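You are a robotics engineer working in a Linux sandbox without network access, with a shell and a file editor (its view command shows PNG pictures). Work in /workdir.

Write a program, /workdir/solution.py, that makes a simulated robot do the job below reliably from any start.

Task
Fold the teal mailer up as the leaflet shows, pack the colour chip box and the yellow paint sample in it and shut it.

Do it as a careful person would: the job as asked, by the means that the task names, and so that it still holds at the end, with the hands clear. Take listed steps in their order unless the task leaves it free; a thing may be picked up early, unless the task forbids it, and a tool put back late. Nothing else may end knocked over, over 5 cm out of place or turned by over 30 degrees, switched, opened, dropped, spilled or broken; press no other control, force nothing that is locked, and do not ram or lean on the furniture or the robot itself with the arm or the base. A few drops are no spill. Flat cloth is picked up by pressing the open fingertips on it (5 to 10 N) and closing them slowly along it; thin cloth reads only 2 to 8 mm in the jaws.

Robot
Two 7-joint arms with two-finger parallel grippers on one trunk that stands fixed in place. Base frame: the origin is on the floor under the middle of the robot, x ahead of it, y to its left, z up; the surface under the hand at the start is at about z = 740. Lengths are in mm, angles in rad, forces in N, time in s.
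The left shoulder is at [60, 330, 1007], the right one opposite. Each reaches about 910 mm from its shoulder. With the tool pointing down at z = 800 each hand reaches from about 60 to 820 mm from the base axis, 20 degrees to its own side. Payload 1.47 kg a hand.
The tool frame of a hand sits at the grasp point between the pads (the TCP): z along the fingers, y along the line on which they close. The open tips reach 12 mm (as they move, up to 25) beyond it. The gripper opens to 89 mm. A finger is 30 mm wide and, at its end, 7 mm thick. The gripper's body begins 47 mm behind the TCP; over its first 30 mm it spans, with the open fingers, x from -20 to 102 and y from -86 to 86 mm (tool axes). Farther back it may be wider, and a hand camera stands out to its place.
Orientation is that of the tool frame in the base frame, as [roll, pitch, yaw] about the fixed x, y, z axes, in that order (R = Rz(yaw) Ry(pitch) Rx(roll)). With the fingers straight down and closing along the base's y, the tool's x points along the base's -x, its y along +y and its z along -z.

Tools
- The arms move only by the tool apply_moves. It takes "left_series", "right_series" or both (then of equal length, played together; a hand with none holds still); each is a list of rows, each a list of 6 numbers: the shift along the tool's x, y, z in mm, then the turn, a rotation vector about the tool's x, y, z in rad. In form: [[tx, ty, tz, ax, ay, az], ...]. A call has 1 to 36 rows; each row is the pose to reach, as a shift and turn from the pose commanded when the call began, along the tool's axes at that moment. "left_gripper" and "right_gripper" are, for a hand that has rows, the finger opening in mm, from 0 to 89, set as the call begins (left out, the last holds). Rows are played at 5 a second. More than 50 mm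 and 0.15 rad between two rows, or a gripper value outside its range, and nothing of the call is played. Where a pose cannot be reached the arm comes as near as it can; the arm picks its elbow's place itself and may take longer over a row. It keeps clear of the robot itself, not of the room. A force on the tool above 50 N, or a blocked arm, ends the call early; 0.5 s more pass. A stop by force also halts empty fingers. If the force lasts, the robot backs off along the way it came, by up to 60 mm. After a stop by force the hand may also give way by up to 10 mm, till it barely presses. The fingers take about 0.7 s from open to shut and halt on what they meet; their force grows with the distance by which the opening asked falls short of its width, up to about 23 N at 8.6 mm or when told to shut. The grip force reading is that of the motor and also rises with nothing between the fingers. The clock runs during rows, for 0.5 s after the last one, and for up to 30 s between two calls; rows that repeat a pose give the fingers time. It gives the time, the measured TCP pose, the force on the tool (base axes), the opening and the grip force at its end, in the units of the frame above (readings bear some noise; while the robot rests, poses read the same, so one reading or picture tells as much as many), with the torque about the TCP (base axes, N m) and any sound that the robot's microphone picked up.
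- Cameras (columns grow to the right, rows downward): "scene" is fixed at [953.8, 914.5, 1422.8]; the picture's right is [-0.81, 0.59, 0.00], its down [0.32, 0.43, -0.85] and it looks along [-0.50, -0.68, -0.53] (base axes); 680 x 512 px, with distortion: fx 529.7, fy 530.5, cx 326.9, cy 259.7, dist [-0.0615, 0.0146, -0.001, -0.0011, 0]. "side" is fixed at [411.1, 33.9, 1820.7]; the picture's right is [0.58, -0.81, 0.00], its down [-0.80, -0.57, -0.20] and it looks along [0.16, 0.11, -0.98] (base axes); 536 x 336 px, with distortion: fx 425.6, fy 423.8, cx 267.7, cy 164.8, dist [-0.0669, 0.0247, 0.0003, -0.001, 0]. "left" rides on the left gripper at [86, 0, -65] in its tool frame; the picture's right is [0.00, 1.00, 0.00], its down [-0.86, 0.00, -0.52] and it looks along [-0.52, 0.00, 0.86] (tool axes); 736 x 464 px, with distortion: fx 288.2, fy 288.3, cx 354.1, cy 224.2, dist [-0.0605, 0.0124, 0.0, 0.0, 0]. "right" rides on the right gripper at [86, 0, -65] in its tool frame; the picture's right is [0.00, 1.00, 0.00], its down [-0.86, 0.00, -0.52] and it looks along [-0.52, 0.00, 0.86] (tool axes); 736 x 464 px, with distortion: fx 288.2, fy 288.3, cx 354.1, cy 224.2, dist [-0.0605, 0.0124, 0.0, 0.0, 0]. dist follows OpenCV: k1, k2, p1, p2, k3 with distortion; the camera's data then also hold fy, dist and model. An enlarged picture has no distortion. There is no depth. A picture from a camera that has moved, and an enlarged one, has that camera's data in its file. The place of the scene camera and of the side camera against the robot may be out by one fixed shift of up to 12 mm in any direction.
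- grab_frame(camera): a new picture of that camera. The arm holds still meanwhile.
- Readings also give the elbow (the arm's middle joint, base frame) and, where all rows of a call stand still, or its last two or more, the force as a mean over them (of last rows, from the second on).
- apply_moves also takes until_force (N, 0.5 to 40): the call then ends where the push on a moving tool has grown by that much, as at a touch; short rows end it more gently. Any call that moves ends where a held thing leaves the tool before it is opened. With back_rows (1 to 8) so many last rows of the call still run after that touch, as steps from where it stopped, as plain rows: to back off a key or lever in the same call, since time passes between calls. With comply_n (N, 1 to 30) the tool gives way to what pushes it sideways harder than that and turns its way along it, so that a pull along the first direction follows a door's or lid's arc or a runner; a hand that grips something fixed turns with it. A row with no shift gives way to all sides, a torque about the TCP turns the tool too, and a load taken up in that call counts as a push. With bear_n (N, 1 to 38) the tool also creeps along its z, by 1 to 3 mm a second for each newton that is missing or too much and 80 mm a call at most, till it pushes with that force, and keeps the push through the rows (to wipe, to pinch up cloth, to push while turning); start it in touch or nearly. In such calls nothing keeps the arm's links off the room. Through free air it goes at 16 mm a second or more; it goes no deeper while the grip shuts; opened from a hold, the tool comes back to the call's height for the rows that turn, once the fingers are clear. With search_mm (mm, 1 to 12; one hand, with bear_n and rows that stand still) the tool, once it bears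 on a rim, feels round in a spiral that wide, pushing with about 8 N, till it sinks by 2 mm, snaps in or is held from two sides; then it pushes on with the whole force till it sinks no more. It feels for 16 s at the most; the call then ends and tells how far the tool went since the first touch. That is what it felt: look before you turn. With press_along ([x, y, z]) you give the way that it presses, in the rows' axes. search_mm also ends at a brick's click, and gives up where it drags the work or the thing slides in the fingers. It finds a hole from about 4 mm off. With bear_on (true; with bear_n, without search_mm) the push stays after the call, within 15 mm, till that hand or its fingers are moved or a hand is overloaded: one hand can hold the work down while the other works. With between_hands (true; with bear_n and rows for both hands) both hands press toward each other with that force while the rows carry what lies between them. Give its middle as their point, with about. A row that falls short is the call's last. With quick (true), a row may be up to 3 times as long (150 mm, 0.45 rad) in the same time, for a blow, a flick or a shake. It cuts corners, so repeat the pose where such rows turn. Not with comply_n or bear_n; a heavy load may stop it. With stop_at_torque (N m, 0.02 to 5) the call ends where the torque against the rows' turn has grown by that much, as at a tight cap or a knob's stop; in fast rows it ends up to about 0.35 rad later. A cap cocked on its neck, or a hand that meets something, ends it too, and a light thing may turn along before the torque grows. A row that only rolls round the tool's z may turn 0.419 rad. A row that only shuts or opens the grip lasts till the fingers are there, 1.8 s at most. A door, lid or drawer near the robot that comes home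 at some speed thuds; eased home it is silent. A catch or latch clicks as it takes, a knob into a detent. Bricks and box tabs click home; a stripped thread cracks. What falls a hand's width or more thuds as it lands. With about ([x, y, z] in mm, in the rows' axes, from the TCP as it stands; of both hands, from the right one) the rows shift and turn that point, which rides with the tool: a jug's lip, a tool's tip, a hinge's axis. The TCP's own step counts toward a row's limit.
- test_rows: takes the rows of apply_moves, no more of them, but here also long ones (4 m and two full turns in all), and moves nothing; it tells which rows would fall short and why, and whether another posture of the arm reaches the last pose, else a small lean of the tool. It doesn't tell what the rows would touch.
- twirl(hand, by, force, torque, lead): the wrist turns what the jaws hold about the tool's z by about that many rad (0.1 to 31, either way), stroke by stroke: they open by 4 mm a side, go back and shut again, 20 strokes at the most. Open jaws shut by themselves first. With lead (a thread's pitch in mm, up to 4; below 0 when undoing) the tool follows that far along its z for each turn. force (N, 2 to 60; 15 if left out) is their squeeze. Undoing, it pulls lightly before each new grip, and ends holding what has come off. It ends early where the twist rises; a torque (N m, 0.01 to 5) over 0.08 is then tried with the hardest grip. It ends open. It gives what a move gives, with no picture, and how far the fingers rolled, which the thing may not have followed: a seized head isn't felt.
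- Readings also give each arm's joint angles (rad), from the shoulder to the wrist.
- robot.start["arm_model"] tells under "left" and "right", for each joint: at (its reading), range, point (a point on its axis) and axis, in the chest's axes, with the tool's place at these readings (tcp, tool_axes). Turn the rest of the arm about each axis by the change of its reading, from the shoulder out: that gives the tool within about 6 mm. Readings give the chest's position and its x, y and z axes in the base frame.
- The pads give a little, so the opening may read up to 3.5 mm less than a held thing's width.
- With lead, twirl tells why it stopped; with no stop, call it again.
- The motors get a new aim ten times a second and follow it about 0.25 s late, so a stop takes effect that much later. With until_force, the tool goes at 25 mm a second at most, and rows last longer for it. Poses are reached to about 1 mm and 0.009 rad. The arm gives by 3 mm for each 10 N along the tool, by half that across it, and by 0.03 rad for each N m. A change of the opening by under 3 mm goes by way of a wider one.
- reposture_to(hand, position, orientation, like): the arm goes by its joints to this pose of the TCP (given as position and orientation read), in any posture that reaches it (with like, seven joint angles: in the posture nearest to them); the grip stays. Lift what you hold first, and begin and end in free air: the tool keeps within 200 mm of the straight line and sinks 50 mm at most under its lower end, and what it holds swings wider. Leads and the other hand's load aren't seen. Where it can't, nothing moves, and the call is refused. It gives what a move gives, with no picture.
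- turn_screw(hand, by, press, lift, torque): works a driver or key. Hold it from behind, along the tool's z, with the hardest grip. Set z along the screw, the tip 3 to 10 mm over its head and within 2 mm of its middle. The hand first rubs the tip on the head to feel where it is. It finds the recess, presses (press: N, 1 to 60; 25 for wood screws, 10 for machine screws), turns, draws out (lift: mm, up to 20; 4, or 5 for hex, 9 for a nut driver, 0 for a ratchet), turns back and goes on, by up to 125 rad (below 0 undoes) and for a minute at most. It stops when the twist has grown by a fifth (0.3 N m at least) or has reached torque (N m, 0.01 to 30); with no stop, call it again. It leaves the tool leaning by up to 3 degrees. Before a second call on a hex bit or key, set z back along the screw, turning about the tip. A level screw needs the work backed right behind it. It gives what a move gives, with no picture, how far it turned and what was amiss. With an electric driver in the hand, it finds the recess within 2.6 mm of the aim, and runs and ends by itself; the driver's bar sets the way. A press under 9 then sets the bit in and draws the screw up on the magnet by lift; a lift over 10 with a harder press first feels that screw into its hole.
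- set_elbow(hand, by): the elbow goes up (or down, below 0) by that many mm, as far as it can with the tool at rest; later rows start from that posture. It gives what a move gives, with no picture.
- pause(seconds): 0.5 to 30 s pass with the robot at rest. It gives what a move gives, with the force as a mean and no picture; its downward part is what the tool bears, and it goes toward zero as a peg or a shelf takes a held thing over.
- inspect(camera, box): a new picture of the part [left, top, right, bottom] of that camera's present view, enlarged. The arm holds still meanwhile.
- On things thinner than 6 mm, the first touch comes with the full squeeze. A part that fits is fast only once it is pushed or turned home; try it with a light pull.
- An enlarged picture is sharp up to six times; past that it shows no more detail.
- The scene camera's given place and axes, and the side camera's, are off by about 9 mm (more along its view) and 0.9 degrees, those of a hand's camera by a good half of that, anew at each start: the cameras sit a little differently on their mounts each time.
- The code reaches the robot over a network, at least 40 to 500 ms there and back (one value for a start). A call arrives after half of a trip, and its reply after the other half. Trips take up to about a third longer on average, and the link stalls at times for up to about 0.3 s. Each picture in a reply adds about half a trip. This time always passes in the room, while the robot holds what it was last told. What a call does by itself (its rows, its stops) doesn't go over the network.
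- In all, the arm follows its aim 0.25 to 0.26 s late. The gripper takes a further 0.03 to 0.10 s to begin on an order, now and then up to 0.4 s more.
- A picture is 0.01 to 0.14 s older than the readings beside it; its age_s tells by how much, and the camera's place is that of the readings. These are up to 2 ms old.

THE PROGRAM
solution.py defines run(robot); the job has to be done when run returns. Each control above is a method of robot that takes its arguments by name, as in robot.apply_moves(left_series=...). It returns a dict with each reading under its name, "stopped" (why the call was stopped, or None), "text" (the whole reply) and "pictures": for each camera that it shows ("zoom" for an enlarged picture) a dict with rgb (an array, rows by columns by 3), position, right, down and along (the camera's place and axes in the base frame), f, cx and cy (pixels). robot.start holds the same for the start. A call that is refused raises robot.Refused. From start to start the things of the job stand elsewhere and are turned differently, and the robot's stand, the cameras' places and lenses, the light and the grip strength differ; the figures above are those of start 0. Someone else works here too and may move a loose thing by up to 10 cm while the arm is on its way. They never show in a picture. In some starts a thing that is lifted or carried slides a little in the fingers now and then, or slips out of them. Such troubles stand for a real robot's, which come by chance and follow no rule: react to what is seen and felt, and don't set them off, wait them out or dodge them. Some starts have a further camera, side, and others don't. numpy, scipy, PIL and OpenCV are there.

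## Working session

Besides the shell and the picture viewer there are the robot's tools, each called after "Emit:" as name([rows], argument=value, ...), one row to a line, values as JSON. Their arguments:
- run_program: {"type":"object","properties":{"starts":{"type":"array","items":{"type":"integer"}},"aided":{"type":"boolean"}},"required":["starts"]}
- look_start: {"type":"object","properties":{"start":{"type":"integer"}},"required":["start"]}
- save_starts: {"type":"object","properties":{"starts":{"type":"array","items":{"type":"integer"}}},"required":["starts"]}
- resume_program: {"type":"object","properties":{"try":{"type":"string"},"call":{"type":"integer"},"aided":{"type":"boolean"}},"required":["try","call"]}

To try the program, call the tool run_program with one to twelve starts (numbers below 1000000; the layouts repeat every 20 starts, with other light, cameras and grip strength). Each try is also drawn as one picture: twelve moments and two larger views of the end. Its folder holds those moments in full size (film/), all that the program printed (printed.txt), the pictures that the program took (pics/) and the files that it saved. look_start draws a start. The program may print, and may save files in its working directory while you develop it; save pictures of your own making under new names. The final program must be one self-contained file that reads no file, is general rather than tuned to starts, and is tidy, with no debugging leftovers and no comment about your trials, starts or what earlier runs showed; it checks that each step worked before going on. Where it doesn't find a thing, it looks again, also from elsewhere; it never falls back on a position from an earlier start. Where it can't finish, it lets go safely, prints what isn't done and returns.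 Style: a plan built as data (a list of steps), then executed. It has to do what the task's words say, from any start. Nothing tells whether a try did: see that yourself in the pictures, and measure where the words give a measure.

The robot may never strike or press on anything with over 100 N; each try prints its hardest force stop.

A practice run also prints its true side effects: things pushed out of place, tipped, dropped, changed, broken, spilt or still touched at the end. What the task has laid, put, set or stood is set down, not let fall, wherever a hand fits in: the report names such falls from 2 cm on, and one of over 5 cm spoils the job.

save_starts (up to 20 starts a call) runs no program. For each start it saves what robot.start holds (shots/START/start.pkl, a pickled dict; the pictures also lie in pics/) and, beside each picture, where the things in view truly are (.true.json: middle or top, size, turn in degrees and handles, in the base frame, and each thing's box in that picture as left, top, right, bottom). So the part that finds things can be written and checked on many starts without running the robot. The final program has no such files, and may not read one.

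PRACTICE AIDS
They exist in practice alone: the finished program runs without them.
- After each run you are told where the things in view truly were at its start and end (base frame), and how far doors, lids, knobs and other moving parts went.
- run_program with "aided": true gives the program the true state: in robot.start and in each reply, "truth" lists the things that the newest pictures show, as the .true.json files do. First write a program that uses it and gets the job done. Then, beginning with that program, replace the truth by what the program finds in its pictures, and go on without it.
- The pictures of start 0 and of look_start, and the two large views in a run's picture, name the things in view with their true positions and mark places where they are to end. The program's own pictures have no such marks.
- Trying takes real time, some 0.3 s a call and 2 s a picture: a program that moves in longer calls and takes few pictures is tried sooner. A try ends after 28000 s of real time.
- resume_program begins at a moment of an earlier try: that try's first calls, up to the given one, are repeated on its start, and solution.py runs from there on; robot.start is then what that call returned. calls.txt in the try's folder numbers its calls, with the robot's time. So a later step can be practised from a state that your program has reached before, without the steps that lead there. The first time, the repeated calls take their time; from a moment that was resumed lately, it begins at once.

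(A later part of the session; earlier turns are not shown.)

Emit:
run_program(starts=[120,121,122,123,125,127,128,130,131,133,140,143], aided=true)

```text
start 120: the program ran to its end; ended at 768 s after 388 calls; force stops 0; side effects: none; picture: runs/061_start120/film.png
truly, at the start (base frame, mm): teal mailer middle [560.0, 73.0, 741.0], turned -122.0 degrees; colour chip box middle [566.0, -156.0, 748.0], turned 50.0 degrees; teal mailer inside top [563.0, 71.0, 743.0], turned -122.0 degrees; yellow paint sample middle [574.0, 381.0, 750.0], turned 100.0 degrees; teal mailer right inner wall middle [466.0, -78.0, 741.0], turned to -0.0 degrees (shut 90.0, open 0.0); teal mailer right wall top middle [483.0, -51.0, 741.0], turned to -0.0 degrees (shut 90.0, open 0.0); teal mailer right front ear middle [438.0, 28.0, 741.0], turned to -0.0 degrees (shut 90.0, open 0.0); teal mailer right outer wall middle [500.0, -23.0, 741.0], turned to -0.0 degrees (shut 90.0, open 0.0); teal mailer front wall middle [492.0, 116.0, 741.0], turned to 0.0 degrees (shut 90.0, open 0.0); teal mailer left front ear middle [547.0, 202.0, 741.0], turned to -0.0 degrees (shut 90.0, open 0.0); teal mailer right back ear middle [573.0, -56.0, 741.0], turned to 0.0 degrees (shut 90.0, open 0.0); teal mailer left outer wall middle [620.0, 169.0, 741.0], turned to -0.0 degrees (shut 90.0, open 0.0); teal mailer left wall top middle [637.0, 197.0, 741.0], turned to -0.0 degrees (shut 90.0, open 0.0); teal mailer right lid wing middle [647.0, -91.0, 741.0], turned to 0.0 degrees (shut 90.0, open 0.0); teal mailer back wall middle [629.0, 30.0, 741.0], turned to -0.0 degrees (shut 90.0, open 0.0); teal mailer left inner wall middle [654.0, 224.0, 741.0], turned to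 -0.0 degrees (shut 90.0, open 0.0)
truly, at the end (base frame, mm): teal mailer middle [524.0, 41.0, 741.0], turned 91.0 degrees; teal mailer right wall top middle [523.0, 121.0, 800.0], turned to 90.6 degrees (shut 90.0, open 0.0); teal mailer left wall top middle [525.0, -40.0, 800.0], turned to 90.8 degrees (shut 90.0, open 0.0); teal mailer right front ear middle [553.0, 121.0, 771.0], turned to 89.4 degrees (shut 90.0, open 0.0); teal mailer left front ear middle [555.0, -39.0, 771.0], turned to 89.4 degrees (shut 90.0, open 0.0); teal mailer right outer wall middle [523.0, 124.0, 771.0], turned to 89.5 degrees (shut 90.0, open 0.0); teal mailer left outer wall middle [525.0, -43.0, 771.0], turned to 89.5 degrees (shut 90.0, open 0.0); teal mailer right lid wing middle [522.0, 113.0, 777.0], turned to 89.0 degrees (shut 90.0, open 0.0); teal mailer right inner wall middle [523.0, 117.0, 772.0], turned to 88.7 degrees (shut 90.0, open 0.0); teal mailer left lid wing middle [524.0, -31.0, 777.0], turned to 89.8 degrees (shut 90.0, open 0.0); teal mailer left inner wall middle [525.0, -36.0, 772.0], turned to 88.5 degrees (shut 90.0, open 0.0); teal mailer lid middle [524.0, 41.0, 798.0], turned to 91.3 degrees (shut 90.0, open 0.0); teal mailer front wall middle [577.0, 41.0, 771.0], turned to 87.3 degrees (shut 90.0, open 0.0); teal mailer tuck flap middle [573.0, 41.0, 770.0], turned to 88.2 degrees (shut 90.0, open 0.0); teal mailer back wall middle [473.0, 40.0, 771.0], turned to 91.3 degrees (shut 90.0, open 0.0); mailer leaflet middle [931.0, 68.0, 873.0], turned -88.0 degrees
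truly, parts that move: teal mailer right inner wall turns from 90 (shut) to 0 (open) degrees: -0 at the start, -0 to 108.9 on the way, 88.7 at the end; teal mailer right wall top turns from 90 (shut) to 0 (open) degrees: -0 at the start, -0 to 97.5 on the way, 90.6 at the end; teal mailer right front ear turns from 90 (shut) to 0 (open) degrees: -0 at the start, -14.4 to 163.8 on the way, 89.4 at the end; teal mailer right outer wall turns from 90 (shut) to 0 (open) degrees: -0 at the start, -0 to 90.4 on the way, 89.5 at the end; teal mailer front wall turns from 90 (shut) to 0 (open) degrees: 0 at the start, 0 to 143.5 on the way, 87.3 at the end; teal mailer left front ear turns from 90 (shut) to 0 (open) degrees: -0 at the start, -14.4 to 166.7 on the way, 89.4 at the end; teal mailer right back ear turns from 90 (shut) to 0 (open) degrees: 0 at the start, -35.5 to 160.3 on the way, 89.5 at the end; teal mailer left outer wall turns from 90 (shut) to 0 (open) degrees: -0 at the start, -0.2 to 90.4 on the way, 89.5 at the end
The mailer is folded, packed and shut.

start 121: the program ran to its end; ended at 729 s after 398 calls; force stops 0; side effects: none; picture: runs/061_start121/film.png
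truly, at the start (base frame, mm): teal mailer middle [686.0, -34.0, 741.0], turned 69.0 degrees; colour chip box middle [507.0, -158.0, 748.0], turned 83.0 degrees; teal mailer inside top [682.0, -33.0, 743.0], turned 69.0 degrees; yellow paint sample middle [689.0, 262.0, 750.0], turned -130.0 degrees; teal mailer left lid wing middle [502.0, -64.0, 741.0], turned to 0.0 degrees (shut 90.0, open 0.0); teal mailer left back ear middle [575.0, -102.0, 741.0], turned to 0.0 degrees (shut 90.0, open 0.0); teal mailer left inner wall middle [622.0, -200.0, 741.0], turned to -0.0 degrees (shut 90.0, open 0.0); teal mailer tuck flap middle [465.0, 50.0, 741.0], turned to -0.0 degrees (shut 90.0, open 0.0); teal mailer left wall top middle [634.0, -171.0, 741.0], turned to -0.0 degrees (shut 90.0, open 0.0); teal mailer lid middle [536.0, 23.0, 741.0], turned to -0.0 degrees (shut 90.0, open 0.0); teal mailer right lid wing middle [569.0, 110.0, 741.0], turned to 0.0 degrees (shut 90.0, open 0.0); teal mailer left outer wall middle [646.0, -140.0, 741.0], turned to -0.0 degrees (shut 90.0, open 0.0); teal mailer back wall middle [610.0, -5.0, 741.0], turned to -0.0 degrees (shut 90.0, open 0.0); teal mailer right back ear middle [648.0, 90.0, 741.0], turned to 0.0 degrees (shut 90.0, open 0.0); teal mailer left front ear middle [724.0, -158.0, 741.0], turned to -0.0 degrees (shut 90.0, open 0.0)
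truly, at the end (base frame, mm): teal mailer middle [537.0, 43.0, 741.0], turned 89.0 degrees; teal mailer right wall top middle [538.0, 123.0, 801.0], turned to 87.6 degrees (shut 90.0, open 0.0); teal mailer left wall top middle [536.0, -37.0, 801.0], turned to 89.7 degrees (shut 90.0, open 0.0); teal mailer right outer wall middle [538.0, 126.0, 771.0], turned to 89.5 degrees (shut 90.0, open 0.0); teal mailer right front ear middle [569.0, 123.0, 771.0], turned to 89.4 degrees (shut 90.0, open 0.0); teal mailer left outer wall middle [536.0, -41.0, 771.0], turned to 89.5 degrees (shut 90.0, open 0.0); teal mailer left front ear middle [567.0, -38.0, 771.0], turned to 89.4 degrees (shut 90.0, open 0.0); teal mailer right lid wing middle [537.0, 115.0, 777.0], turned to 89.6 degrees (shut 90.0, open 0.0); teal mailer right inner wall middle [538.0, 119.0, 772.0], turned to 91.7 degrees (shut 90.0, open 0.0); teal mailer left lid wing middle [535.0, -30.0, 777.0], turned to 89.0 degrees (shut 90.0, open 0.0); teal mailer left inner wall middle [536.0, -34.0, 772.0], turned to 89.6 degrees (shut 90.0, open 0.0); teal mailer lid middle [537.0, 43.0, 798.0], turned to 91.3 degrees (shut 90.0, open 0.0); teal mailer tuck flap middle [586.0, 42.0, 770.0], turned to 88.1 degrees (shut 90.0, open 0.0); teal mailer front wall middle [590.0, 42.0, 771.0], turned to 86.4 degrees (shut 90.0, open 0.0); teal mailer back wall middle [486.0, 44.0, 771.0], turned to 91.3 degrees (shut 90.0, open 0.0)
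truly, parts that move: teal mailer left lid wing turns from 90 (shut) to 0 (open) degrees: 0 at the start, 0 to 169.4 on the way, 89 at the end; teal mailer left back ear turns from 90 (shut) to 0 (open) degrees: 0 at the start, -37.6 to 159 on the way, 89.5 at the end; teal mailer left inner wall turns from 90 (shut) to 0 (open) degrees: -0 at the start, -0 to 108.7 on the way, 89.6 at the end; teal mailer tuck flap turns from 90 (shut) to 0 (open) degrees: -0 at the start, -0.3 to 111.8 on the way, 88.1 at the end; teal mailer left wall top turns from 90 (shut) to 0 (open) degrees: -0 at the start, -0.9 to 97.6 on the way, 89.7 at the end; teal mailer lid turns from 90 (shut) to 0 (open) degrees: -0 at the start, -31.9 to 91.4 on the way, 91.3 at the end; teal mailer right lid wing turns from 90 (shut) to 0 (open) degrees: 0 at the start, 0 to 171.5 on the way, 89.6 at the end; teal mailer left outer wall turns from 90 (shut) to 0 (open) degrees: -0 at the start, -0.7 to 90.4 on the way, 89.5 at the end
The mailer is folded, packed and shut.

start 122: the program ran to its end; ended at 54 s after 20 calls; force stops 0; side effects: none; picture: runs/061_start122/film.png
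truly, at the start (base frame, mm): teal mailer middle [550.0, 85.0, 741.0], turned -78.0 degrees; colour chip box middle [542.0, -325.0, 748.0], turned -25.0 degrees; teal mailer inside top [554.0, 86.0, 743.0], turned -78.0 degrees; yellow paint sample middle [589.0, 459.0, 750.0], turned -58.0 degrees; teal mailer left front ear middle [451.0, 169.0, 741.0], turned to -0.0 degrees (shut 90.0, open 0.0); teal mailer left inner wall middle [514.0, 259.0, 741.0], turned to -0.0 degrees (shut 90.0, open 0.0); teal mailer left wall top middle [520.0, 228.0, 741.0], turned to -0.0 degrees (shut 90.0, open 0.0); teal mailer left outer wall middle [527.0, 196.0, 741.0], turned to -0.0 degrees (shut 90.0, open 0.0); teal mailer right front ear middle [493.0, -32.0, 741.0], turned to -0.0 degrees (shut 90.0, open 0.0); teal mailer front wall middle [471.0, 69.0, 741.0], turned to 0.0 degrees (shut 90.0, open 0.0); teal mailer left back ear middle [607.0, 202.0, 741.0], turned to 0.0 degrees (shut 90.0, open 0.0); teal mailer right outer wall middle [573.0, -26.0, 741.0], turned to -0.0 degrees (shut 90.0, open 0.0); teal mailer right wall top middle [580.0, -58.0, 741.0], turned to -0.0 degrees (shut 90.0, open 0.0); teal mailer right inner wall middle [586.0, -89.0, 741.0], turned to -0.0 degrees (shut 90.0, open 0.0); teal mailer back wall middle [629.0, 102.0, 741.0], turned to -0.0 degrees (shut 90.0, open 0.0); teal mailer left lid wing middle [688.0, 209.0, 741.0], turned to 0.0 degrees (shut 90.0, open 0.0)
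truly, at the end (base frame, mm): teal mailer middle [550.0, 85.0, 741.0], turned -78.0 degrees; colour chip box middle [542.0, -325.0, 748.0], turned -25.0 degrees; teal mailer inside top [554.0, 86.0, 743.0], turned -78.0 degrees; yellow paint sample middle [589.0, 459.0, 750.0], turned -58.0 degrees; teal mailer left back ear middle [607.0, 202.0, 741.0], turned to 0.0 degrees (shut 90.0, open 0.0); teal mailer left wall top middle [520.0, 228.0, 741.0], turned to -0.0 degrees (shut 90.0, open 0.0); teal mailer right inner wall middle [586.0, -89.0, 741.0], turned to -0.0 degrees (shut 90.0, open 0.0); teal mailer left inner wall middle [514.0, 259.0, 741.0], turned to -0.0 degrees (shut 90.0, open 0.0); teal mailer left outer wall middle [527.0, 196.0, 741.0], turned to -0.0 degrees (shut 90.0, open 0.0); teal mailer left lid wing middle [688.0, 209.0, 741.0], turned to 0.0 degrees (shut 90.0, open 0.0); teal mailer right wall top middle [580.0, -58.0, 741.0], turned to -0.0 degrees (shut 90.0, open 0.0); teal mailer right outer wall middle [573.0, -26.0, 741.0], turned to -0.0 degrees (shut 90.0, open 0.0); teal mailer back wall middle [629.0, 102.0, 741.0], turned to -0.0 degrees (shut 90.0, open 0.0); teal mailer left front ear middle [451.0, 169.0, 741.0], turned to -0.0 degrees (shut 90.0, open 0.0); teal mailer right front ear middle [493.0, -32.0, 741.0], turned to -0.0 degrees (shut 90.0, open 0.0); teal mailer lid middle [707.0, 118.0, 741.0], turned to -0.0 degrees (shut 90.0, open 0.0)
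truly, parts that move: teal mailer left front ear turns from 90 (shut) to 0 (open) degrees: -0 at the start, -0 to -0 on the way, -0 at the end; teal mailer left inner wall turns from 90 (shut) to 0 (open) degrees: -0 at the start, -0 to -0 on the way, -0 at the end; teal mailer left wall top turns from 90 (shut) to 0 (open) degrees: -0 at the start, -0 to -0 on the way, -0 at the end; teal mailer left outer wall turns from 90 (shut) to 0 (open) degrees: -0 at the start, -0 to -0 on the way, -0 at the end; teal mailer right front ear turns from 90 (shut) to 0 (open) degrees: -0 at the start, -0 to -0 on the way, -0 at the end; teal mailer front wall turns from 90 (shut) to 0 (open) degrees: 0 at the start, 0 to 0 on the way, 0 at the end; teal mailer left back ear turns from 90 (shut) to 0 (open) degrees: 0 at the start, 0 to 0 on the way, 0 at the end; teal mailer right outer wall turns from 90 (shut) to 0 (open) degrees: -0 at the start, -0 to -0 on the way, -0 at the end
Giving up: the mailer is not to be seen.
Not done: find the mailer and the goods; move the goods out of the way; bring the front wall within reach; fold up the front wall; fold up the back wall; fold in the right ears; fold in the left ears; roll in the left side wall; roll in the right side wall; pack the yellow paint sample; make room beside it; pack the colour chip box; fold the lid's left wing; fold the lid's right wing; fold the tuck flap; shut the lid.

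start 123: the program ran to its end; ended at 779 s after 427 calls; force stops 0; side effects: none; picture: runs/061_start123/film.png
truly, at the start (base frame, mm): teal mailer middle [657.0, 97.0, 741.0], turned 67.0 degrees; colour chip box middle [489.0, -320.0, 748.0], turned -144.0 degrees; teal mailer inside top [653.0, 99.0, 743.0], turned 67.0 degrees; yellow paint sample middle [530.0, 342.0, 750.0], turned -61.0 degrees; teal mailer tuck flap middle [440.0, 189.0, 741.0], turned to -0.0 degrees (shut 90.0, open 0.0); teal mailer lid middle [509.0, 160.0, 741.0], turned to -0.0 degrees (shut 90.0, open 0.0); teal mailer right lid wing middle [545.0, 246.0, 741.0], turned to 0.0 degrees (shut 90.0, open 0.0); teal mailer left lid wing middle [473.0, 74.0, 741.0], turned to 0.0 degrees (shut 90.0, open 0.0); teal mailer back wall middle [582.0, 129.0, 741.0], turned to -0.0 degrees (shut 90.0, open 0.0); teal mailer right back ear middle [624.0, 222.0, 741.0], turned to 0.0 degrees (shut 90.0, open 0.0); teal mailer left back ear middle [544.0, 34.0, 741.0], turned to 0.0 degrees (shut 90.0, open 0.0); teal mailer left inner wall middle [588.0, -67.0, 741.0], turned to -0.0 degrees (shut 90.0, open 0.0); teal mailer left wall top middle [600.0, -37.0, 741.0], turned to -0.0 degrees (shut 90.0, open 0.0); teal mailer right outer wall middle [701.0, 201.0, 741.0], turned to -0.0 degrees (shut 90.0, open 0.0); teal mailer right wall top middle [714.0, 231.0, 741.0], turned to -0.0 degrees (shut 90.0, open 0.0); teal mailer left outer wall middle [613.0, -7.0, 741.0], turned to -0.0 degrees (shut 90.0, open 0.0)
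truly, at the end (base frame, mm): teal mailer middle [527.0, 36.0, 741.0], turned 90.0 degrees; teal mailer left wall top middle [527.0, -45.0, 800.0], turned to 91.8 degrees (shut 90.0, open 0.0); teal mailer right wall top middle [528.0, 116.0, 801.0], turned to 89.9 degrees (shut 90.0, open 0.0); teal mailer left front ear middle [558.0, -45.0, 771.0], turned to 89.4 degrees (shut 90.0, open 0.0); teal mailer left outer wall middle [527.0, -48.0, 771.0], turned to 89.5 degrees (shut 90.0, open 0.0); teal mailer left inner wall middle [527.0, -41.0, 772.0], turned to 87.5 degrees (shut 90.0, open 0.0); teal mailer left lid wing middle [526.0, -36.0, 777.0], turned to 91.9 degrees (shut 90.0, open 0.0); teal mailer right front ear middle [560.0, 115.0, 771.0], turned to 89.4 degrees (shut 90.0, open 0.0); teal mailer right outer wall middle [528.0, 119.0, 771.0], turned to 89.5 degrees (shut 90.0, open 0.0); teal mailer right inner wall middle [528.0, 112.0, 772.0], turned to 89.4 degrees (shut 90.0, open 0.0); teal mailer right lid wing middle [527.0, 108.0, 777.0], turned to 90.1 degrees (shut 90.0, open 0.0); teal mailer lid middle [527.0, 36.0, 798.0], turned to 91.3 degrees (shut 90.0, open 0.0); teal mailer front wall middle [582.0, 35.0, 771.0], turned to 85.1 degrees (shut 90.0, open 0.0); teal mailer tuck flap middle [576.0, 35.0, 770.0], turned to 88.1 degrees (shut 90.0, open 0.0); teal mailer back wall middle [477.0, 36.0, 771.0], turned to 91.3 degrees (shut 90.0, open 0.0); mailer leaflet middle [943.0, 52.0, 873.0], turned -75.0 degrees
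truly, parts that move: teal mailer tuck flap turns from 90 (shut) to 0 (open) degrees: -0 at the start, -1.1 to 112.6 on the way, 88.1 at the end; teal mailer lid turns from 90 (shut) to 0 (open) degrees: -0 at the start, -31.5 to 91.4 on the way, 91.3 at the end; teal mailer right lid wing turns from 90 (shut) to 0 (open) degrees: 0 at the start, 0 to 172 on the way, 90.1 at the end; teal mailer left lid wing turns from 90 (shut) to 0 (open) degrees: 0 at the start, 0 to 170.4 on the way, 91.9 at the end; teal mailer back wall turns from 90 (shut) to 0 (open) degrees: -0 at the start, -0 to 151.2 on the way, 91.3 at the end; teal mailer right back ear turns from 90 (shut) to 0 (open) degrees: 0 at the start, -34.7 to 160.5 on the way, 89.5 at the end; teal mailer left back ear turns from 90 (shut) to 0 (open) degrees: 0 at the start, -34.7 to 157.4 on the way, 89.5 at the end; teal mailer left inner wall turns from 90 (shut) to 0 (open) degrees: -0 at the start, -0 to 107.6 on the way, 87.5 at the end
The mailer is folded, packed and shut.

start 125: the program ran to its end; ended at 769 s after 379 calls; force stops 0; side effects: none; picture: runs/061_start125/film.png
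truly, at the start (base frame, mm): teal mailer middle [506.0, -40.0, 741.0], turned -51.0 degrees; colour chip box middle [577.0, -394.0, 748.0], turned 68.0 degrees; teal mailer inside top [509.0, -37.0, 743.0], turned -51.0 degrees; yellow paint sample middle [510.0, 267.0, 750.0], turned 108.0 degrees; teal mailer left inner wall middle [394.0, 99.0, 741.0], turned to -0.0 degrees (shut 90.0, open 0.0); teal mailer left wall top middle [414.0, 74.0, 741.0], turned to -0.0 degrees (shut 90.0, open 0.0); teal mailer left back ear middle [504.0, 90.0, 741.0], turned to 0.0 degrees (shut 90.0, open 0.0); teal mailer left outer wall middle [435.0, 48.0, 741.0], turned to -0.0 degrees (shut 90.0, open 0.0); teal mailer left lid wing middle [572.0, 134.0, 741.0], turned to 0.0 degrees (shut 90.0, open 0.0); teal mailer left front ear middle [380.0, -10.0, 741.0], turned to -0.0 degrees (shut 90.0, open 0.0); teal mailer back wall middle [569.0, 11.0, 741.0], turned to -0.0 degrees (shut 90.0, open 0.0); teal mailer lid middle [631.0, 61.0, 741.0], turned to -0.0 degrees (shut 90.0, open 0.0); teal mailer right front ear middle [508.0, -169.0, 741.0], turned to -0.0 degrees (shut 90.0, open 0.0); teal mailer front wall middle [443.0, -90.0, 741.0], turned to 0.0 degrees (shut 90.0, open 0.0); teal mailer tuck flap middle [690.0, 108.0, 741.0], turned to -0.0 degrees (shut 90.0, open 0.0); teal mailer right wall top middle [597.0, -153.0, 741.0], turned to -0.0 degrees (shut 90.0, open 0.0)
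truly, at the end (base frame, mm): teal mailer middle [531.0, 45.0, 741.0], turned 94.0 degrees; teal mailer right wall top middle [526.0, 125.0, 801.0], turned to 88.4 degrees (shut 90.0, open 0.0); teal mailer left wall top middle [536.0, -35.0, 801.0], turned to 90.4 degrees (shut 90.0, open 0.0); teal mailer right front ear middle [556.0, 127.0, 771.0], turned to 89.4 degrees (shut 90.0, open 0.0); teal mailer right outer wall middle [526.0, 128.0, 771.0], turned to 89.5 degrees (shut 90.0, open 0.0); teal mailer right lid wing middle [525.0, 117.0, 777.0], turned to 89.3 degrees (shut 90.0, open 0.0); teal mailer right inner wall middle [526.0, 121.0, 772.0], turned to 90.9 degrees (shut 90.0, open 0.0); teal mailer left outer wall middle [536.0, -38.0, 771.0], turned to 89.5 degrees (shut 90.0, open 0.0); teal mailer left front ear middle [566.0, -33.0, 771.0], turned to 89.4 degrees (shut 90.0, open 0.0); teal mailer left inner wall middle [535.0, -31.0, 772.0], turned to 88.9 degrees (shut 90.0, open 0.0); teal mailer left lid wing middle [534.0, -27.0, 777.0], turned to 91.0 degrees (shut 90.0, open 0.0); teal mailer lid middle [530.0, 45.0, 798.0], turned to 91.3 degrees (shut 90.0, open 0.0); teal mailer front wall middle [584.0, 48.0, 771.0], turned to 86.6 degrees (shut 90.0, open 0.0); teal mailer tuck flap middle [580.0, 48.0, 770.0], turned to 88.1 degrees (shut 90.0, open 0.0); teal mailer back wall middle [480.0, 42.0, 771.0], turned to 91.3 degrees (shut 90.0, open 0.0); mailer leaflet middle [881.0, -46.0, 873.0], turned -76.0 degrees
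truly, parts that move: teal mailer left inner wall turns from 90 (shut) to 0 (open) degrees: -0 at the start, -0 to 108.7 on the way, 88.9 at the end; teal mailer left wall top turns from 90 (shut) to 0 (open) degrees: -0 at the start, -0.9 to 97.9 on the way, 90.4 at the end; teal mailer left back ear turns from 90 (shut) to 0 (open) degrees: 0 at the start, -34.1 to 162 on the way, 89.5 at the end; teal mailer left outer wall turns from 90 (shut) to 0 (open) degrees: -0 at the start, -0.1 to 90.4 on the way, 89.5 at the end; teal mailer left lid wing turns from 90 (shut) to 0 (open) degrees: 0 at the start, 0 to 172 on the way, 91 at the end; teal mailer left front ear turns from 90 (shut) to 0 (open) degrees: -0 at the start, -15.7 to 166.1 on the way, 89.4 at the end; teal mailer back wall turns from 90 (shut) to 0 (open) degrees: -0 at the start, -0 to 150.9 on the way, 91.3 at the end; teal mailer lid turns from 90 (shut) to 0 (open) degrees: -0 at the start, -32 to 91.4 on the way, 91.3 at the end
The mailer is folded, packed and shut.

start 127: the program ran to its end; ended at 692 s after 390 calls; force stops 0; side effects: none; picture: runs/061_start127/film.png
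truly, at the start (base frame, mm): teal mailer middle [592.0, 101.0, 741.0], turned -172.0 degrees; colour chip box middle [547.0, -385.0, 748.0], turned 72.0 degrees; teal mailer inside top [593.0, 97.0, 743.0], turned -172.0 degrees; yellow paint sample middle [476.0, 315.0, 750.0], turned 146.0 degrees; teal mailer right front ear middle [479.0, 165.0, 741.0], turned to -0.0 degrees (shut 90.0, open 0.0); teal mailer front wall middle [580.0, 181.0, 741.0], turned to 0.0 degrees (shut 90.0, open 0.0); teal mailer right outer wall middle [480.0, 85.0, 741.0], turned to -0.0 degrees (shut 90.0, open 0.0); teal mailer right wall top middle [448.0, 80.0, 741.0], turned to -0.0 degrees (shut 90.0, open 0.0); teal mailer right inner wall middle [416.0, 75.0, 741.0], turned to -0.0 degrees (shut 90.0, open 0.0); teal mailer right lid wing middle [523.0, -71.0, 741.0], turned to 0.0 degrees (shut 90.0, open 0.0); teal mailer left front ear middle [682.0, 195.0, 741.0], turned to -0.0 degrees (shut 90.0, open 0.0); teal mailer tuck flap middle [626.0, -132.0, 741.0], turned to -0.0 degrees (shut 90.0, open 0.0); teal mailer right back ear middle [502.0, 8.0, 741.0], turned to 0.0 degrees (shut 90.0, open 0.0); teal mailer lid middle [615.0, -57.0, 741.0], turned to -0.0 degrees (shut 90.0, open 0.0); teal mailer left outer wall middle [704.0, 118.0, 741.0], turned to -0.0 degrees (shut 90.0, open 0.0); teal mailer back wall middle [604.0, 21.0, 741.0], turned to -0.0 degrees (shut 90.0, open 0.0)
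truly, at the end (base frame, mm): teal mailer middle [533.0, 39.0, 741.0], turned 89.0 degrees; teal mailer left wall top middle [532.0, -41.0, 801.0], turned to 89.4 degrees (shut 90.0, open 0.0); teal mailer right wall top middle [534.0, 119.0, 800.0], turned to 91.0 degrees (shut 90.0, open 0.0); teal mailer left front ear middle [562.0, -41.0, 771.0], turned to 89.4 degrees (shut 90.0, open 0.0); teal mailer left outer wall middle [532.0, -44.0, 771.0], turned to 89.5 degrees (shut 90.0, open 0.0); teal mailer right outer wall middle [534.0, 123.0, 771.0], turned to 89.5 degrees (shut 90.0, open 0.0); teal mailer right front ear middle [565.0, 119.0, 771.0], turned to 89.4 degrees (shut 90.0, open 0.0); teal mailer left lid wing middle [531.0, -33.0, 777.0], turned to 89.0 degrees (shut 90.0, open 0.0); teal mailer left inner wall middle [532.0, -37.0, 772.0], turned to 89.9 degrees (shut 90.0, open 0.0); teal mailer right lid wing middle [533.0, 112.0, 777.0], turned to 89.0 degrees (shut 90.0, open 0.0); teal mailer right inner wall middle [534.0, 116.0, 772.0], turned to 88.3 degrees (shut 90.0, open 0.0); teal mailer lid middle [533.0, 39.0, 798.0], turned to 91.3 degrees (shut 90.0, open 0.0); teal mailer front wall middle [586.0, 38.0, 771.0], turned to 87.2 degrees (shut 90.0, open 0.0); teal mailer tuck flap middle [582.0, 38.0, 770.0], turned to 88.2 degrees (shut 90.0, open 0.0); teal mailer back wall middle [482.0, 40.0, 771.0], turned to 91.3 degrees (shut 90.0, open 0.0); mailer leaflet middle [923.0, 0.0, 873.0], turned -102.0 degrees
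truly, parts that move: teal mailer right front ear turns from 90 (shut) to 0 (open) degrees: -0 at the start, -16.6 to 161.8 on the way, 89.4 at the end; teal mailer front wall turns from 90 (shut) to 0 (open) degrees: 0 at the start, 0 to 144.3 on the way, 87.2 at the end; teal mailer right outer wall turns from 90 (shut) to 0 (open) degrees: -0 at the start, -0 to 90.4 on the way, 89.5 at the end; teal mailer right wall top turns from 90 (shut) to 0 (open) degrees: -0 at the start, -0 to 95.9 on the way, 91 at the end; teal mailer right inner wall turns from 90 (shut) to 0 (open) degrees: -0 at the start, -0 to 108.4 on the way, 88.3 at the end; teal mailer right lid wing turns from 90 (shut) to 0 (open) degrees: 0 at the start, 0 to 170.6 on the way, 89 at the end; teal mailer left front ear turns from 90 (shut) to 0 (open) degrees: -0 at the start, -16.6 to 162 on the way, 89.4 at the end; teal mailer tuck flap turns from 90 (shut) to 0 (open) degrees: -0 at the start, -0.1 to 113.7 on the way, 88.2 at the end
The mailer is folded, packed and shut.

start 128: the program ran to its end; ended at 654 s after 376 calls; force stops 0; side effects: none; picture: runs/061_start128/film.png
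truly, at the start (base frame, mm): teal mailer middle [506.0, 145.0, 741.0], turned -39.0 degrees; colour chip box middle [638.0, -181.0, 748.0], turned -128.0 degrees; teal mailer inside top [509.0, 148.0, 743.0], turned -39.0 degrees; yellow paint sample middle [486.0, 456.0, 750.0], turned -142.0 degrees; teal mailer left inner wall middle [368.0, 256.0, 741.0], turned to -0.0 degrees (shut 90.0, open 0.0); teal mailer left wall top middle [393.0, 236.0, 741.0], turned to -0.0 degrees (shut 90.0, open 0.0); teal mailer left outer wall middle [418.0, 216.0, 741.0], turned to -0.0 degrees (shut 90.0, open 0.0); teal mailer left back ear middle [477.0, 271.0, 741.0], turned to 0.0 degrees (shut 90.0, open 0.0); teal mailer left front ear middle [377.0, 147.0, 741.0], turned to -0.0 degrees (shut 90.0, open 0.0); teal mailer front wall middle [456.0, 82.0, 741.0], turned to 0.0 degrees (shut 90.0, open 0.0); teal mailer right front ear middle [536.0, 19.0, 741.0], turned to -0.0 degrees (shut 90.0, open 0.0); teal mailer left lid wing middle [534.0, 329.0, 741.0], turned to 0.0 degrees (shut 90.0, open 0.0); teal mailer back wall middle [557.0, 208.0, 741.0], turned to -0.0 degrees (shut 90.0, open 0.0); teal mailer lid middle [607.0, 270.0, 741.0], turned to -0.0 degrees (shut 90.0, open 0.0); teal mailer right outer wall middle [595.0, 74.0, 741.0], turned to -0.0 degrees (shut 90.0, open 0.0); teal mailer right wall top middle [620.0, 53.0, 741.0], turned to -0.0 degrees (shut 90.0, open 0.0)
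truly, at the end (base frame, mm): teal mailer middle [530.0, 39.0, 741.0], turned 88.0 degrees; teal mailer right wall top middle [532.0, 119.0, 800.0], turned to 91.1 degrees (shut 90.0, open 0.0); teal mailer left wall top middle [527.0, -41.0, 800.0], turned to 90.7 degrees (shut 90.0, open 0.0); teal mailer right outer wall middle [533.0, 122.0, 771.0], turned to 89.5 degrees (shut 90.0, open 0.0); teal mailer left front ear middle [558.0, -42.0, 771.0], turned to 89.4 degrees (shut 90.0, open 0.0); teal mailer right front ear middle [564.0, 118.0, 771.0], turned to 89.4 degrees (shut 90.0, open 0.0); teal mailer left outer wall middle [527.0, -45.0, 771.0], turned to 89.5 degrees (shut 90.0, open 0.0); teal mailer right lid wing middle [531.0, 111.0, 777.0], turned to 90.0 degrees (shut 90.0, open 0.0); teal mailer right inner wall middle [532.0, 115.0, 772.0], turned to 88.2 degrees (shut 90.0, open 0.0); teal mailer left lid wing middle [526.0, -33.0, 777.0], turned to 89.0 degrees (shut 90.0, open 0.0); teal mailer left inner wall middle [527.0, -37.0, 772.0], turned to 88.6 degrees (shut 90.0, open 0.0); teal mailer lid middle [530.0, 39.0, 798.0], turned to 91.3 degrees (shut 90.0, open 0.0); teal mailer front wall middle [583.0, 37.0, 771.0], turned to 85.6 degrees (shut 90.0, open 0.0); teal mailer tuck flap middle [579.0, 37.0, 770.0], turned to 88.1 degrees (shut 90.0, open 0.0); teal mailer back wall middle [479.0, 41.0, 771.0], turned to 91.3 degrees (shut 90.0, open 0.0); mailer leaflet middle [853.0, 25.0, 873.0], turned -90.0 degrees
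truly, parts that move: teal mailer left inner wall turns from 90 (shut) to 0 (open) degrees: -0 at the start, -0 to 108.3 on the way, 88.6 at the end; teal mailer left wall top turns from 90 (shut) to 0 (open) degrees: -0 at the start, -0.9 to 97.8 on the way, 90.7 at the end; teal mailer left outer wall turns from 90 (shut) to 0 (open) degrees: -0 at the start, -0.4 to 90.4 on the way, 89.5 at the end; teal mailer left back ear turns from 90 (shut) to 0 (open) degrees: 0 at the start, -38.6 to 157.7 on the way, 89.5 at the end; teal mailer left front ear turns from 90 (shut) to 0 (open) degrees: -0 at the start, -16.5 to 160.7 on the way, 89.4 at the end; teal mailer front wall turns from 90 (shut) to 0 (open) degrees: 0 at the start, 0 to 144.3 on the way, 85.6 at the end; teal mailer right front ear turns from 90 (shut) to 0 (open) degrees: -0 at the start, -16.5 to 165.3 on the way, 89.4 at the end; teal mailer left lid wing turns from 90 (shut) to 0 (open) degrees: 0 at the start, 0 to 167.4 on the way, 89 at the end
The mailer is folded, packed and shut.

start 130: the program ran to its end; ended at 675 s after 375 calls; force stops 1, the hardest at 50 N; side effects: none; picture: runs/061_start130/film.png
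truly, at the start (base frame, mm): teal mailer middle [576.0, 161.0, 741.0], turned 129.0 degrees; colour chip box middle [472.0, -129.0, 748.0], turned -125.0 degrees; teal mailer inside top [573.0, 159.0, 743.0], turned 129.0 degrees; yellow paint sample middle [401.0, 401.0, 750.0], turned 20.0 degrees; teal mailer left lid wing middle [511.0, -13.0, 741.0], turned to 0.0 degrees (shut 90.0, open 0.0); teal mailer left back ear middle [579.0, 32.0, 741.0], turned to 0.0 degrees (shut 90.0, open 0.0); teal mailer right inner wall middle [464.0, 299.0, 741.0], turned to -0.0 degrees (shut 90.0, open 0.0); teal mailer lid middle [452.0, 60.0, 741.0], turned to -0.0 degrees (shut 90.0, open 0.0); teal mailer right wall top middle [484.0, 274.0, 741.0], turned to -0.0 degrees (shut 90.0, open 0.0); teal mailer back wall middle [513.0, 110.0, 741.0], turned to -0.0 degrees (shut 90.0, open 0.0); teal mailer right front ear middle [573.0, 291.0, 741.0], turned to -0.0 degrees (shut 90.0, open 0.0); teal mailer left outer wall middle [647.0, 74.0, 741.0], turned to -0.0 degrees (shut 90.0, open 0.0); teal mailer left wall top middle [668.0, 48.0, 741.0], turned to -0.0 degrees (shut 90.0, open 0.0); teal mailer left inner wall middle [688.0, 23.0, 741.0], turned to -0.0 degrees (shut 90.0, open 0.0); teal mailer right outer wall middle [505.0, 249.0, 741.0], turned to -0.0 degrees (shut 90.0, open 0.0); teal mailer tuck flap middle [393.0, 12.0, 741.0], turned to -0.0 degrees (shut 90.0, open 0.0)
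truly, at the end (base frame, mm): teal mailer middle [531.0, 41.0, 741.0], turned 90.0 degrees; teal mailer right wall top middle [531.0, 121.0, 801.0], turned to 88.6 degrees (shut 90.0, open 0.0); teal mailer left wall top middle [531.0, -40.0, 801.0], turned to 90.3 degrees (shut 90.0, open 0.0); teal mailer right front ear middle [562.0, 121.0, 771.0], turned to 89.4 degrees (shut 90.0, open 0.0); teal mailer left front ear middle [562.0, -39.0, 771.0], turned to 89.4 degrees (shut 90.0, open 0.0); teal mailer right outer wall middle [531.0, 124.0, 771.0], turned to 89.5 degrees (shut 90.0, open 0.0); teal mailer left outer wall middle [531.0, -43.0, 771.0], turned to 89.5 degrees (shut 90.0, open 0.0); teal mailer left lid wing middle [530.0, -32.0, 777.0], turned to 89.0 degrees (shut 90.0, open 0.0); teal mailer right inner wall middle [531.0, 117.0, 772.0], turned to 90.7 degrees (shut 90.0, open 0.0); teal mailer left inner wall middle [531.0, -36.0, 772.0], turned to 89.0 degrees (shut 90.0, open 0.0); teal mailer lid middle [531.0, 41.0, 798.0], turned to 91.3 degrees (shut 90.0, open 0.0); teal mailer front wall middle [585.0, 41.0, 771.0], turned to 86.2 degrees (shut 90.0, open 0.0); teal mailer tuck flap middle [580.0, 41.0, 770.0], turned to 88.1 degrees (shut 90.0, open 0.0); teal mailer back wall middle [480.0, 40.0, 771.0], turned to 91.3 degrees (shut 90.0, open 0.0); mailer leaflet middle [856.0, 103.0, 873.0], turned -80.0 degrees
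truly, parts that move: teal mailer left lid wing turns from 90 (shut) to 0 (open) degrees: 0 at the start, 0 to 169.9 on the way, 89 at the end; teal mailer left back ear turns from 90 (shut) to 0 (open) degrees: 0 at the start, -38.8 to 160.8 on the way, 89.5 at the end; teal mailer right inner wall turns from 90 (shut) to 0 (open) degrees: -0 at the start, -0 to 109.6 on the way, 90.7 at the end; teal mailer lid turns from 90 (shut) to 0 (open) degrees: -0 at the start, -31.6 to 91.4 on the way, 91.3 at the end; teal mailer right wall top turns from 90 (shut) to 0 (open) degrees: -0 at the start, -0 to 94.5 on the way, 88.6 at the end; teal mailer back wall turns from 90 (shut) to 0 (open) degrees: -0 at the start, -0 to 152.3 on the way, 91.3 at the end; teal mailer right front ear turns from 90 (shut) to 0 (open) degrees: -0 at the start, -16.5 to 166 on the way, 89.4 at the end; teal mailer left outer wall turns from 90 (shut) to 0 (open) degrees: -0 at the start, -0.1 to 90.4 on the way, 89.5 at the end
Trying to shut the lid: stopped in row 4 (left hand): the force on the tool passed its limit at 50 N (the readings are from after the stop); the commanded pose is now the measured one.
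The mailer is folded, packed and shut.

start 131: the program ran to its end; ended at 656 s after 385 calls; force stops 0; side effects: none; picture: runs/061_start131/film.png
truly, at the start (base frame, mm): teal mailer middle [648.0, -73.0, 741.0], turned 144.0 degrees; colour chip box middle [758.0, -391.0, 748.0], turned -139.0 degrees; teal mailer inside top [646.0, -76.0, 743.0], turned 144.0 degrees; yellow paint sample middle [636.0, 243.0, 750.0], turned -141.0 degrees; teal mailer right inner wall middle [504.0, 31.0, 741.0], turned to -0.0 degrees (shut 90.0, open 0.0); teal mailer right wall top middle [530.0, 12.0, 741.0], turned to -0.0 degrees (shut 90.0, open 0.0); teal mailer right outer wall middle [556.0, -7.0, 741.0], turned to -0.0 degrees (shut 90.0, open 0.0); teal mailer right front ear middle [611.0, 52.0, 741.0], turned to -0.0 degrees (shut 90.0, open 0.0); teal mailer right back ear middle [519.0, -78.0, 741.0], turned to 0.0 degrees (shut 90.0, open 0.0); teal mailer front wall middle [695.0, -7.0, 741.0], turned to 0.0 degrees (shut 90.0, open 0.0); teal mailer right lid wing middle [479.0, -149.0, 741.0], turned to 0.0 degrees (shut 90.0, open 0.0)
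truly, at the end (base frame, mm): teal mailer middle [534.0, 37.0, 741.0], turned 91.0 degrees; teal mailer left wall top middle [535.0, -43.0, 801.0], turned to 89.4 degrees (shut 90.0, open 0.0); teal mailer right wall top middle [533.0, 118.0, 801.0], turned to 86.6 degrees (shut 90.0, open 0.0); teal mailer left outer wall middle [535.0, -46.0, 771.0], turned to 89.5 degrees (shut 90.0, open 0.0); teal mailer left front ear middle [565.0, -42.0, 771.0], turned to 89.4 degrees (shut 90.0, open 0.0); teal mailer left lid wing middle [534.0, -35.0, 777.0], turned to 89.0 degrees (shut 90.0, open 0.0); teal mailer right front ear middle [563.0, 118.0, 771.0], turned to 89.4 degrees (shut 90.0, open 0.0); teal mailer right outer wall middle [533.0, 121.0, 771.0], turned to 89.5 degrees (shut 90.0, open 0.0); teal mailer left inner wall middle [535.0, -39.0, 772.0], turned to 89.9 degrees (shut 90.0, open 0.0); teal mailer right lid wing middle [532.0, 110.0, 777.0], turned to 89.0 degrees (shut 90.0, open 0.0); teal mailer right inner wall middle [533.0, 114.0, 772.0], turned to 92.6 degrees (shut 90.0, open 0.0); teal mailer lid middle [533.0, 37.0, 798.0], turned to 91.3 degrees (shut 90.0, open 0.0); teal mailer front wall middle [586.0, 38.0, 771.0], turned to 87.4 degrees (shut 90.0, open 0.0); teal mailer tuck flap middle [583.0, 38.0, 770.0], turned to 88.2 degrees (shut 90.0, open 0.0); teal mailer back wall middle [483.0, 37.0, 771.0], turned to 91.3 degrees (shut 90.0, open 0.0); mailer leaflet middle [951.0, -37.0, 873.0], turned -83.0 degrees
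truly, parts that move: teal mailer right inner wall turns from 90 (shut) to 0 (open) degrees: -0 at the start, -0 to 109 on the way, 92.6 at the end; teal mailer right wall top turns from 90 (shut) to 0 (open) degrees: -0 at the start, -0 to 91.7 on the way, 86.6 at the end; teal mailer right outer wall turns from 90 (shut) to 0 (open) degrees: -0 at the start, -0 to 90.4 on the way, 89.5 at the end; teal mailer right front ear turns from 90 (shut) to 0 (open) degrees: -0 at the start, -15 to 160.8 on the way, 89.4 at the end; teal mailer right back ear turns from 90 (shut) to 0 (open) degrees: 0 at the start, -37.1 to 156.9 on the way, 89.5 at the end; teal mailer front wall turns from 90 (shut) to 0 (open) degrees: 0 at the start, 0 to 143.8 on the way, 87.4 at the end; teal mailer right lid wing turns from 90 (shut) to 0 (open) degrees: 0 at the start, 0 to 168.1 on the way, 89 at the end; teal mailer left front ear turns from 90 (shut) to 0 (open) degrees: -0 at the start, -15 to 165 on the way, 89.4 at the end
The mailer is folded, packed and shut.

start 133: the program ran to its end; ended at 747 s after 396 calls; force stops 0; side effects: none; picture: runs/061_start133/film.png
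truly, at the start (base frame, mm): teal mailer middle [468.0, 28.0, 741.0], turned -71.0 degrees; colour chip box middle [564.0, -233.0, 748.0], turned 162.0 degrees; teal mailer inside top [472.0, 29.0, 743.0], turned -71.0 degrees; yellow paint sample middle [507.0, 280.0, 750.0], turned 15.0 degrees; teal mailer right front ear middle [427.0, -95.0, 741.0], turned to -0.0 degrees (shut 90.0, open 0.0); teal mailer right wall top middle [516.0, -110.0, 741.0], turned to -0.0 degrees (shut 90.0, open 0.0); teal mailer right inner wall middle [527.0, -140.0, 741.0], turned to -0.0 degrees (shut 90.0, open 0.0); teal mailer right outer wall middle [506.0, -79.0, 741.0], turned to -0.0 degrees (shut 90.0, open 0.0); teal mailer front wall middle [392.0, 1.0, 741.0], turned to 0.0 degrees (shut 90.0, open 0.0); teal mailer right back ear middle [577.0, -43.0, 741.0], turned to 0.0 degrees (shut 90.0, open 0.0); teal mailer back wall middle [545.0, 55.0, 741.0], turned to -0.0 degrees (shut 90.0, open 0.0); teal mailer left inner wall middle [410.0, 196.0, 741.0], turned to -0.0 degrees (shut 90.0, open 0.0); teal mailer left wall top middle [421.0, 166.0, 741.0], turned to -0.0 degrees (shut 90.0, open 0.0); teal mailer right lid wing middle [651.0, -8.0, 741.0], turned to 0.0 degrees (shut 90.0, open 0.0); teal mailer left front ear middle [360.0, 98.0, 741.0], turned to -0.0 degrees (shut 90.0, open 0.0); teal mailer left outer wall middle [431.0, 135.0, 741.0], turned to -0.0 degrees (shut 90.0, open 0.0)
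truly, at the end (base frame, mm): teal mailer middle [536.0, 36.0, 741.0], turned 92.0 degrees; teal mailer left wall top middle [539.0, -44.0, 801.0], turned to 89.5 degrees (shut 90.0, open 0.0); teal mailer right wall top middle [534.0, 116.0, 801.0], turned to 90.0 degrees (shut 90.0, open 0.0); teal mailer left outer wall middle [539.0, -47.0, 771.0], turned to 89.5 degrees (shut 90.0, open 0.0); teal mailer left front ear middle [569.0, -43.0, 770.0], turned to 89.4 degrees (shut 90.0, open 0.0); teal mailer left lid wing middle [538.0, -36.0, 777.0], turned to 89.0 degrees (shut 90.0, open 0.0); teal mailer right front ear middle [564.0, 117.0, 770.0], turned to 89.4 degrees (shut 90.0, open 0.0); teal mailer right outer wall middle [533.0, 120.0, 771.0], turned to 89.5 degrees (shut 90.0, open 0.0); teal mailer left inner wall middle [539.0, -40.0, 772.0], turned to 89.8 degrees (shut 90.0, open 0.0); teal mailer right lid wing middle [533.0, 108.0, 777.0], turned to 89.0 degrees (shut 90.0, open 0.0); teal mailer right inner wall middle [534.0, 112.0, 772.0], turned to 89.3 degrees (shut 90.0, open 0.0); teal mailer lid middle [536.0, 36.0, 798.0], turned to 91.3 degrees (shut 90.0, open 0.0); teal mailer front wall middle [589.0, 38.0, 771.0], turned to 88.0 degrees (shut 90.0, open 0.0); teal mailer tuck flap middle [585.0, 38.0, 770.0], turned to 88.2 degrees (shut 90.0, open 0.0); teal mailer back wall middle [486.0, 34.0, 771.0], turned to 91.3 degrees (shut 90.0, open 0.0); mailer leaflet middle [862.0, 110.0, 873.0], turned -89.0 degrees
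truly, parts that move: teal mailer right front ear turns from 90 (shut) to 0 (open) degrees: -0 at the start, -16.2 to 165.4 on the way, 89.4 at the end; teal mailer right wall top turns from 90 (shut) to 0 (open) degrees: -0 at the start, -0 to 97.9 on the way, 90 at the end; teal mailer right inner wall turns from 90 (shut) to 0 (open) degrees: -0 at the start, -0 to 109 on the way, 89.3 at the end; teal mailer right outer wall turns from 90 (shut) to 0 (open) degrees: -0 at the start, -0 to 90.4 on the way, 89.5 at the end; teal mailer front wall turns from 90 (shut) to 0 (open) degrees: 0 at the start, 0 to 144.2 on the way, 88 at the end; teal mailer right back ear turns from 90 (shut) to 0 (open) degrees: 0 at the start, -41.7 to 159.3 on the way, 89.5 at the end; teal mailer back wall turns from 90 (shut) to 0 (open) degrees: -0 at the start, -0 to 152.9 on the way, 91.3 at the end; teal mailer left inner wall turns from 90 (shut) to 0 (open) degrees: -0 at the start, -0 to 108.8 on the way, 89.8 at the end
The mailer is folded, packed and shut.

start 140: the program ran to its end; ended at 802 s after 392 calls; force stops 0; side effects: none; picture: runs/061_start140/film.png
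truly, at the start (base frame, mm): teal mailer middle [560.0, 73.0, 741.0], turned -122.0 degrees; colour chip box middle [566.0, -156.0, 748.0], turned 50.0 degrees; teal mailer inside top [563.0, 71.0, 743.0], turned -122.0 degrees; yellow paint sample middle [574.0, 381.0, 750.0], turned 100.0 degrees; teal mailer right inner wall middle [466.0, -78.0, 741.0], turned to -0.0 degrees (shut 90.0, open 0.0); teal mailer right wall top middle [483.0, -51.0, 741.0], turned to -0.0 degrees (shut 90.0, open 0.0); teal mailer right outer wall middle [500.0, -23.0, 741.0], turned to -0.0 degrees (shut 90.0, open 0.0); teal mailer right front ear middle [438.0, 28.0, 741.0], turned to -0.0 degrees (shut 90.0, open 0.0); teal mailer right back ear middle [573.0, -56.0, 741.0], turned to 0.0 degrees (shut 90.0, open 0.0); teal mailer right lid wing middle [647.0, -91.0, 741.0], turned to 0.0 degrees (shut 90.0, open 0.0); teal mailer left front ear middle [547.0, 202.0, 741.0], turned to -0.0 degrees (shut 90.0, open 0.0); teal mailer front wall middle [492.0, 116.0, 741.0], turned to 0.0 degrees (shut 90.0, open 0.0); teal mailer back wall middle [629.0, 30.0, 741.0], turned to -0.0 degrees (shut 90.0, open 0.0); teal mailer lid middle [696.0, -12.0, 741.0], turned to -0.0 degrees (shut 90.0, open 0.0); teal mailer left outer wall middle [620.0, 169.0, 741.0], turned to -0.0 degrees (shut 90.0, open 0.0); teal mailer left wall top middle [637.0, 197.0, 741.0], turned to -0.0 degrees (shut 90.0, open 0.0)
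truly, at the end (base frame, mm): teal mailer middle [532.0, 35.0, 741.0], turned 90.0 degrees; teal mailer left wall top middle [532.0, -45.0, 800.0], turned to 93.0 degrees (shut 90.0, open 0.0); teal mailer right wall top middle [532.0, 115.0, 800.0], turned to 92.3 degrees (shut 90.0, open 0.0); teal mailer left front ear middle [563.0, -45.0, 771.0], turned to 89.4 degrees (shut 90.0, open 0.0); teal mailer left outer wall middle [532.0, -49.0, 771.0], turned to 89.5 degrees (shut 90.0, open 0.0); teal mailer left lid wing middle [531.0, -38.0, 777.0], turned to 89.2 degrees (shut 90.0, open 0.0); teal mailer left inner wall middle [532.0, -42.0, 771.0], turned to 86.3 degrees (shut 90.0, open 0.0); teal mailer right front ear middle [563.0, 115.0, 771.0], turned to 89.4 degrees (shut 90.0, open 0.0); teal mailer right outer wall middle [532.0, 118.0, 771.0], turned to 89.5 degrees (shut 90.0, open 0.0); teal mailer right inner wall middle [532.0, 111.0, 772.0], turned to 87.0 degrees (shut 90.0, open 0.0); teal mailer right lid wing middle [531.0, 106.0, 777.0], turned to 91.3 degrees (shut 90.0, open 0.0); teal mailer lid middle [532.0, 35.0, 798.0], turned to 91.3 degrees (shut 90.0, open 0.0); teal mailer front wall middle [586.0, 35.0, 771.0], turned to 86.0 degrees (shut 90.0, open 0.0); teal mailer tuck flap middle [581.0, 35.0, 770.0], turned to 88.1 degrees (shut 90.0, open 0.0); teal mailer back wall middle [481.0, 35.0, 771.0], turned to 91.3 degrees (shut 90.0, open 0.0); mailer leaflet middle [931.0, 67.0, 873.0], turned -88.0 degrees
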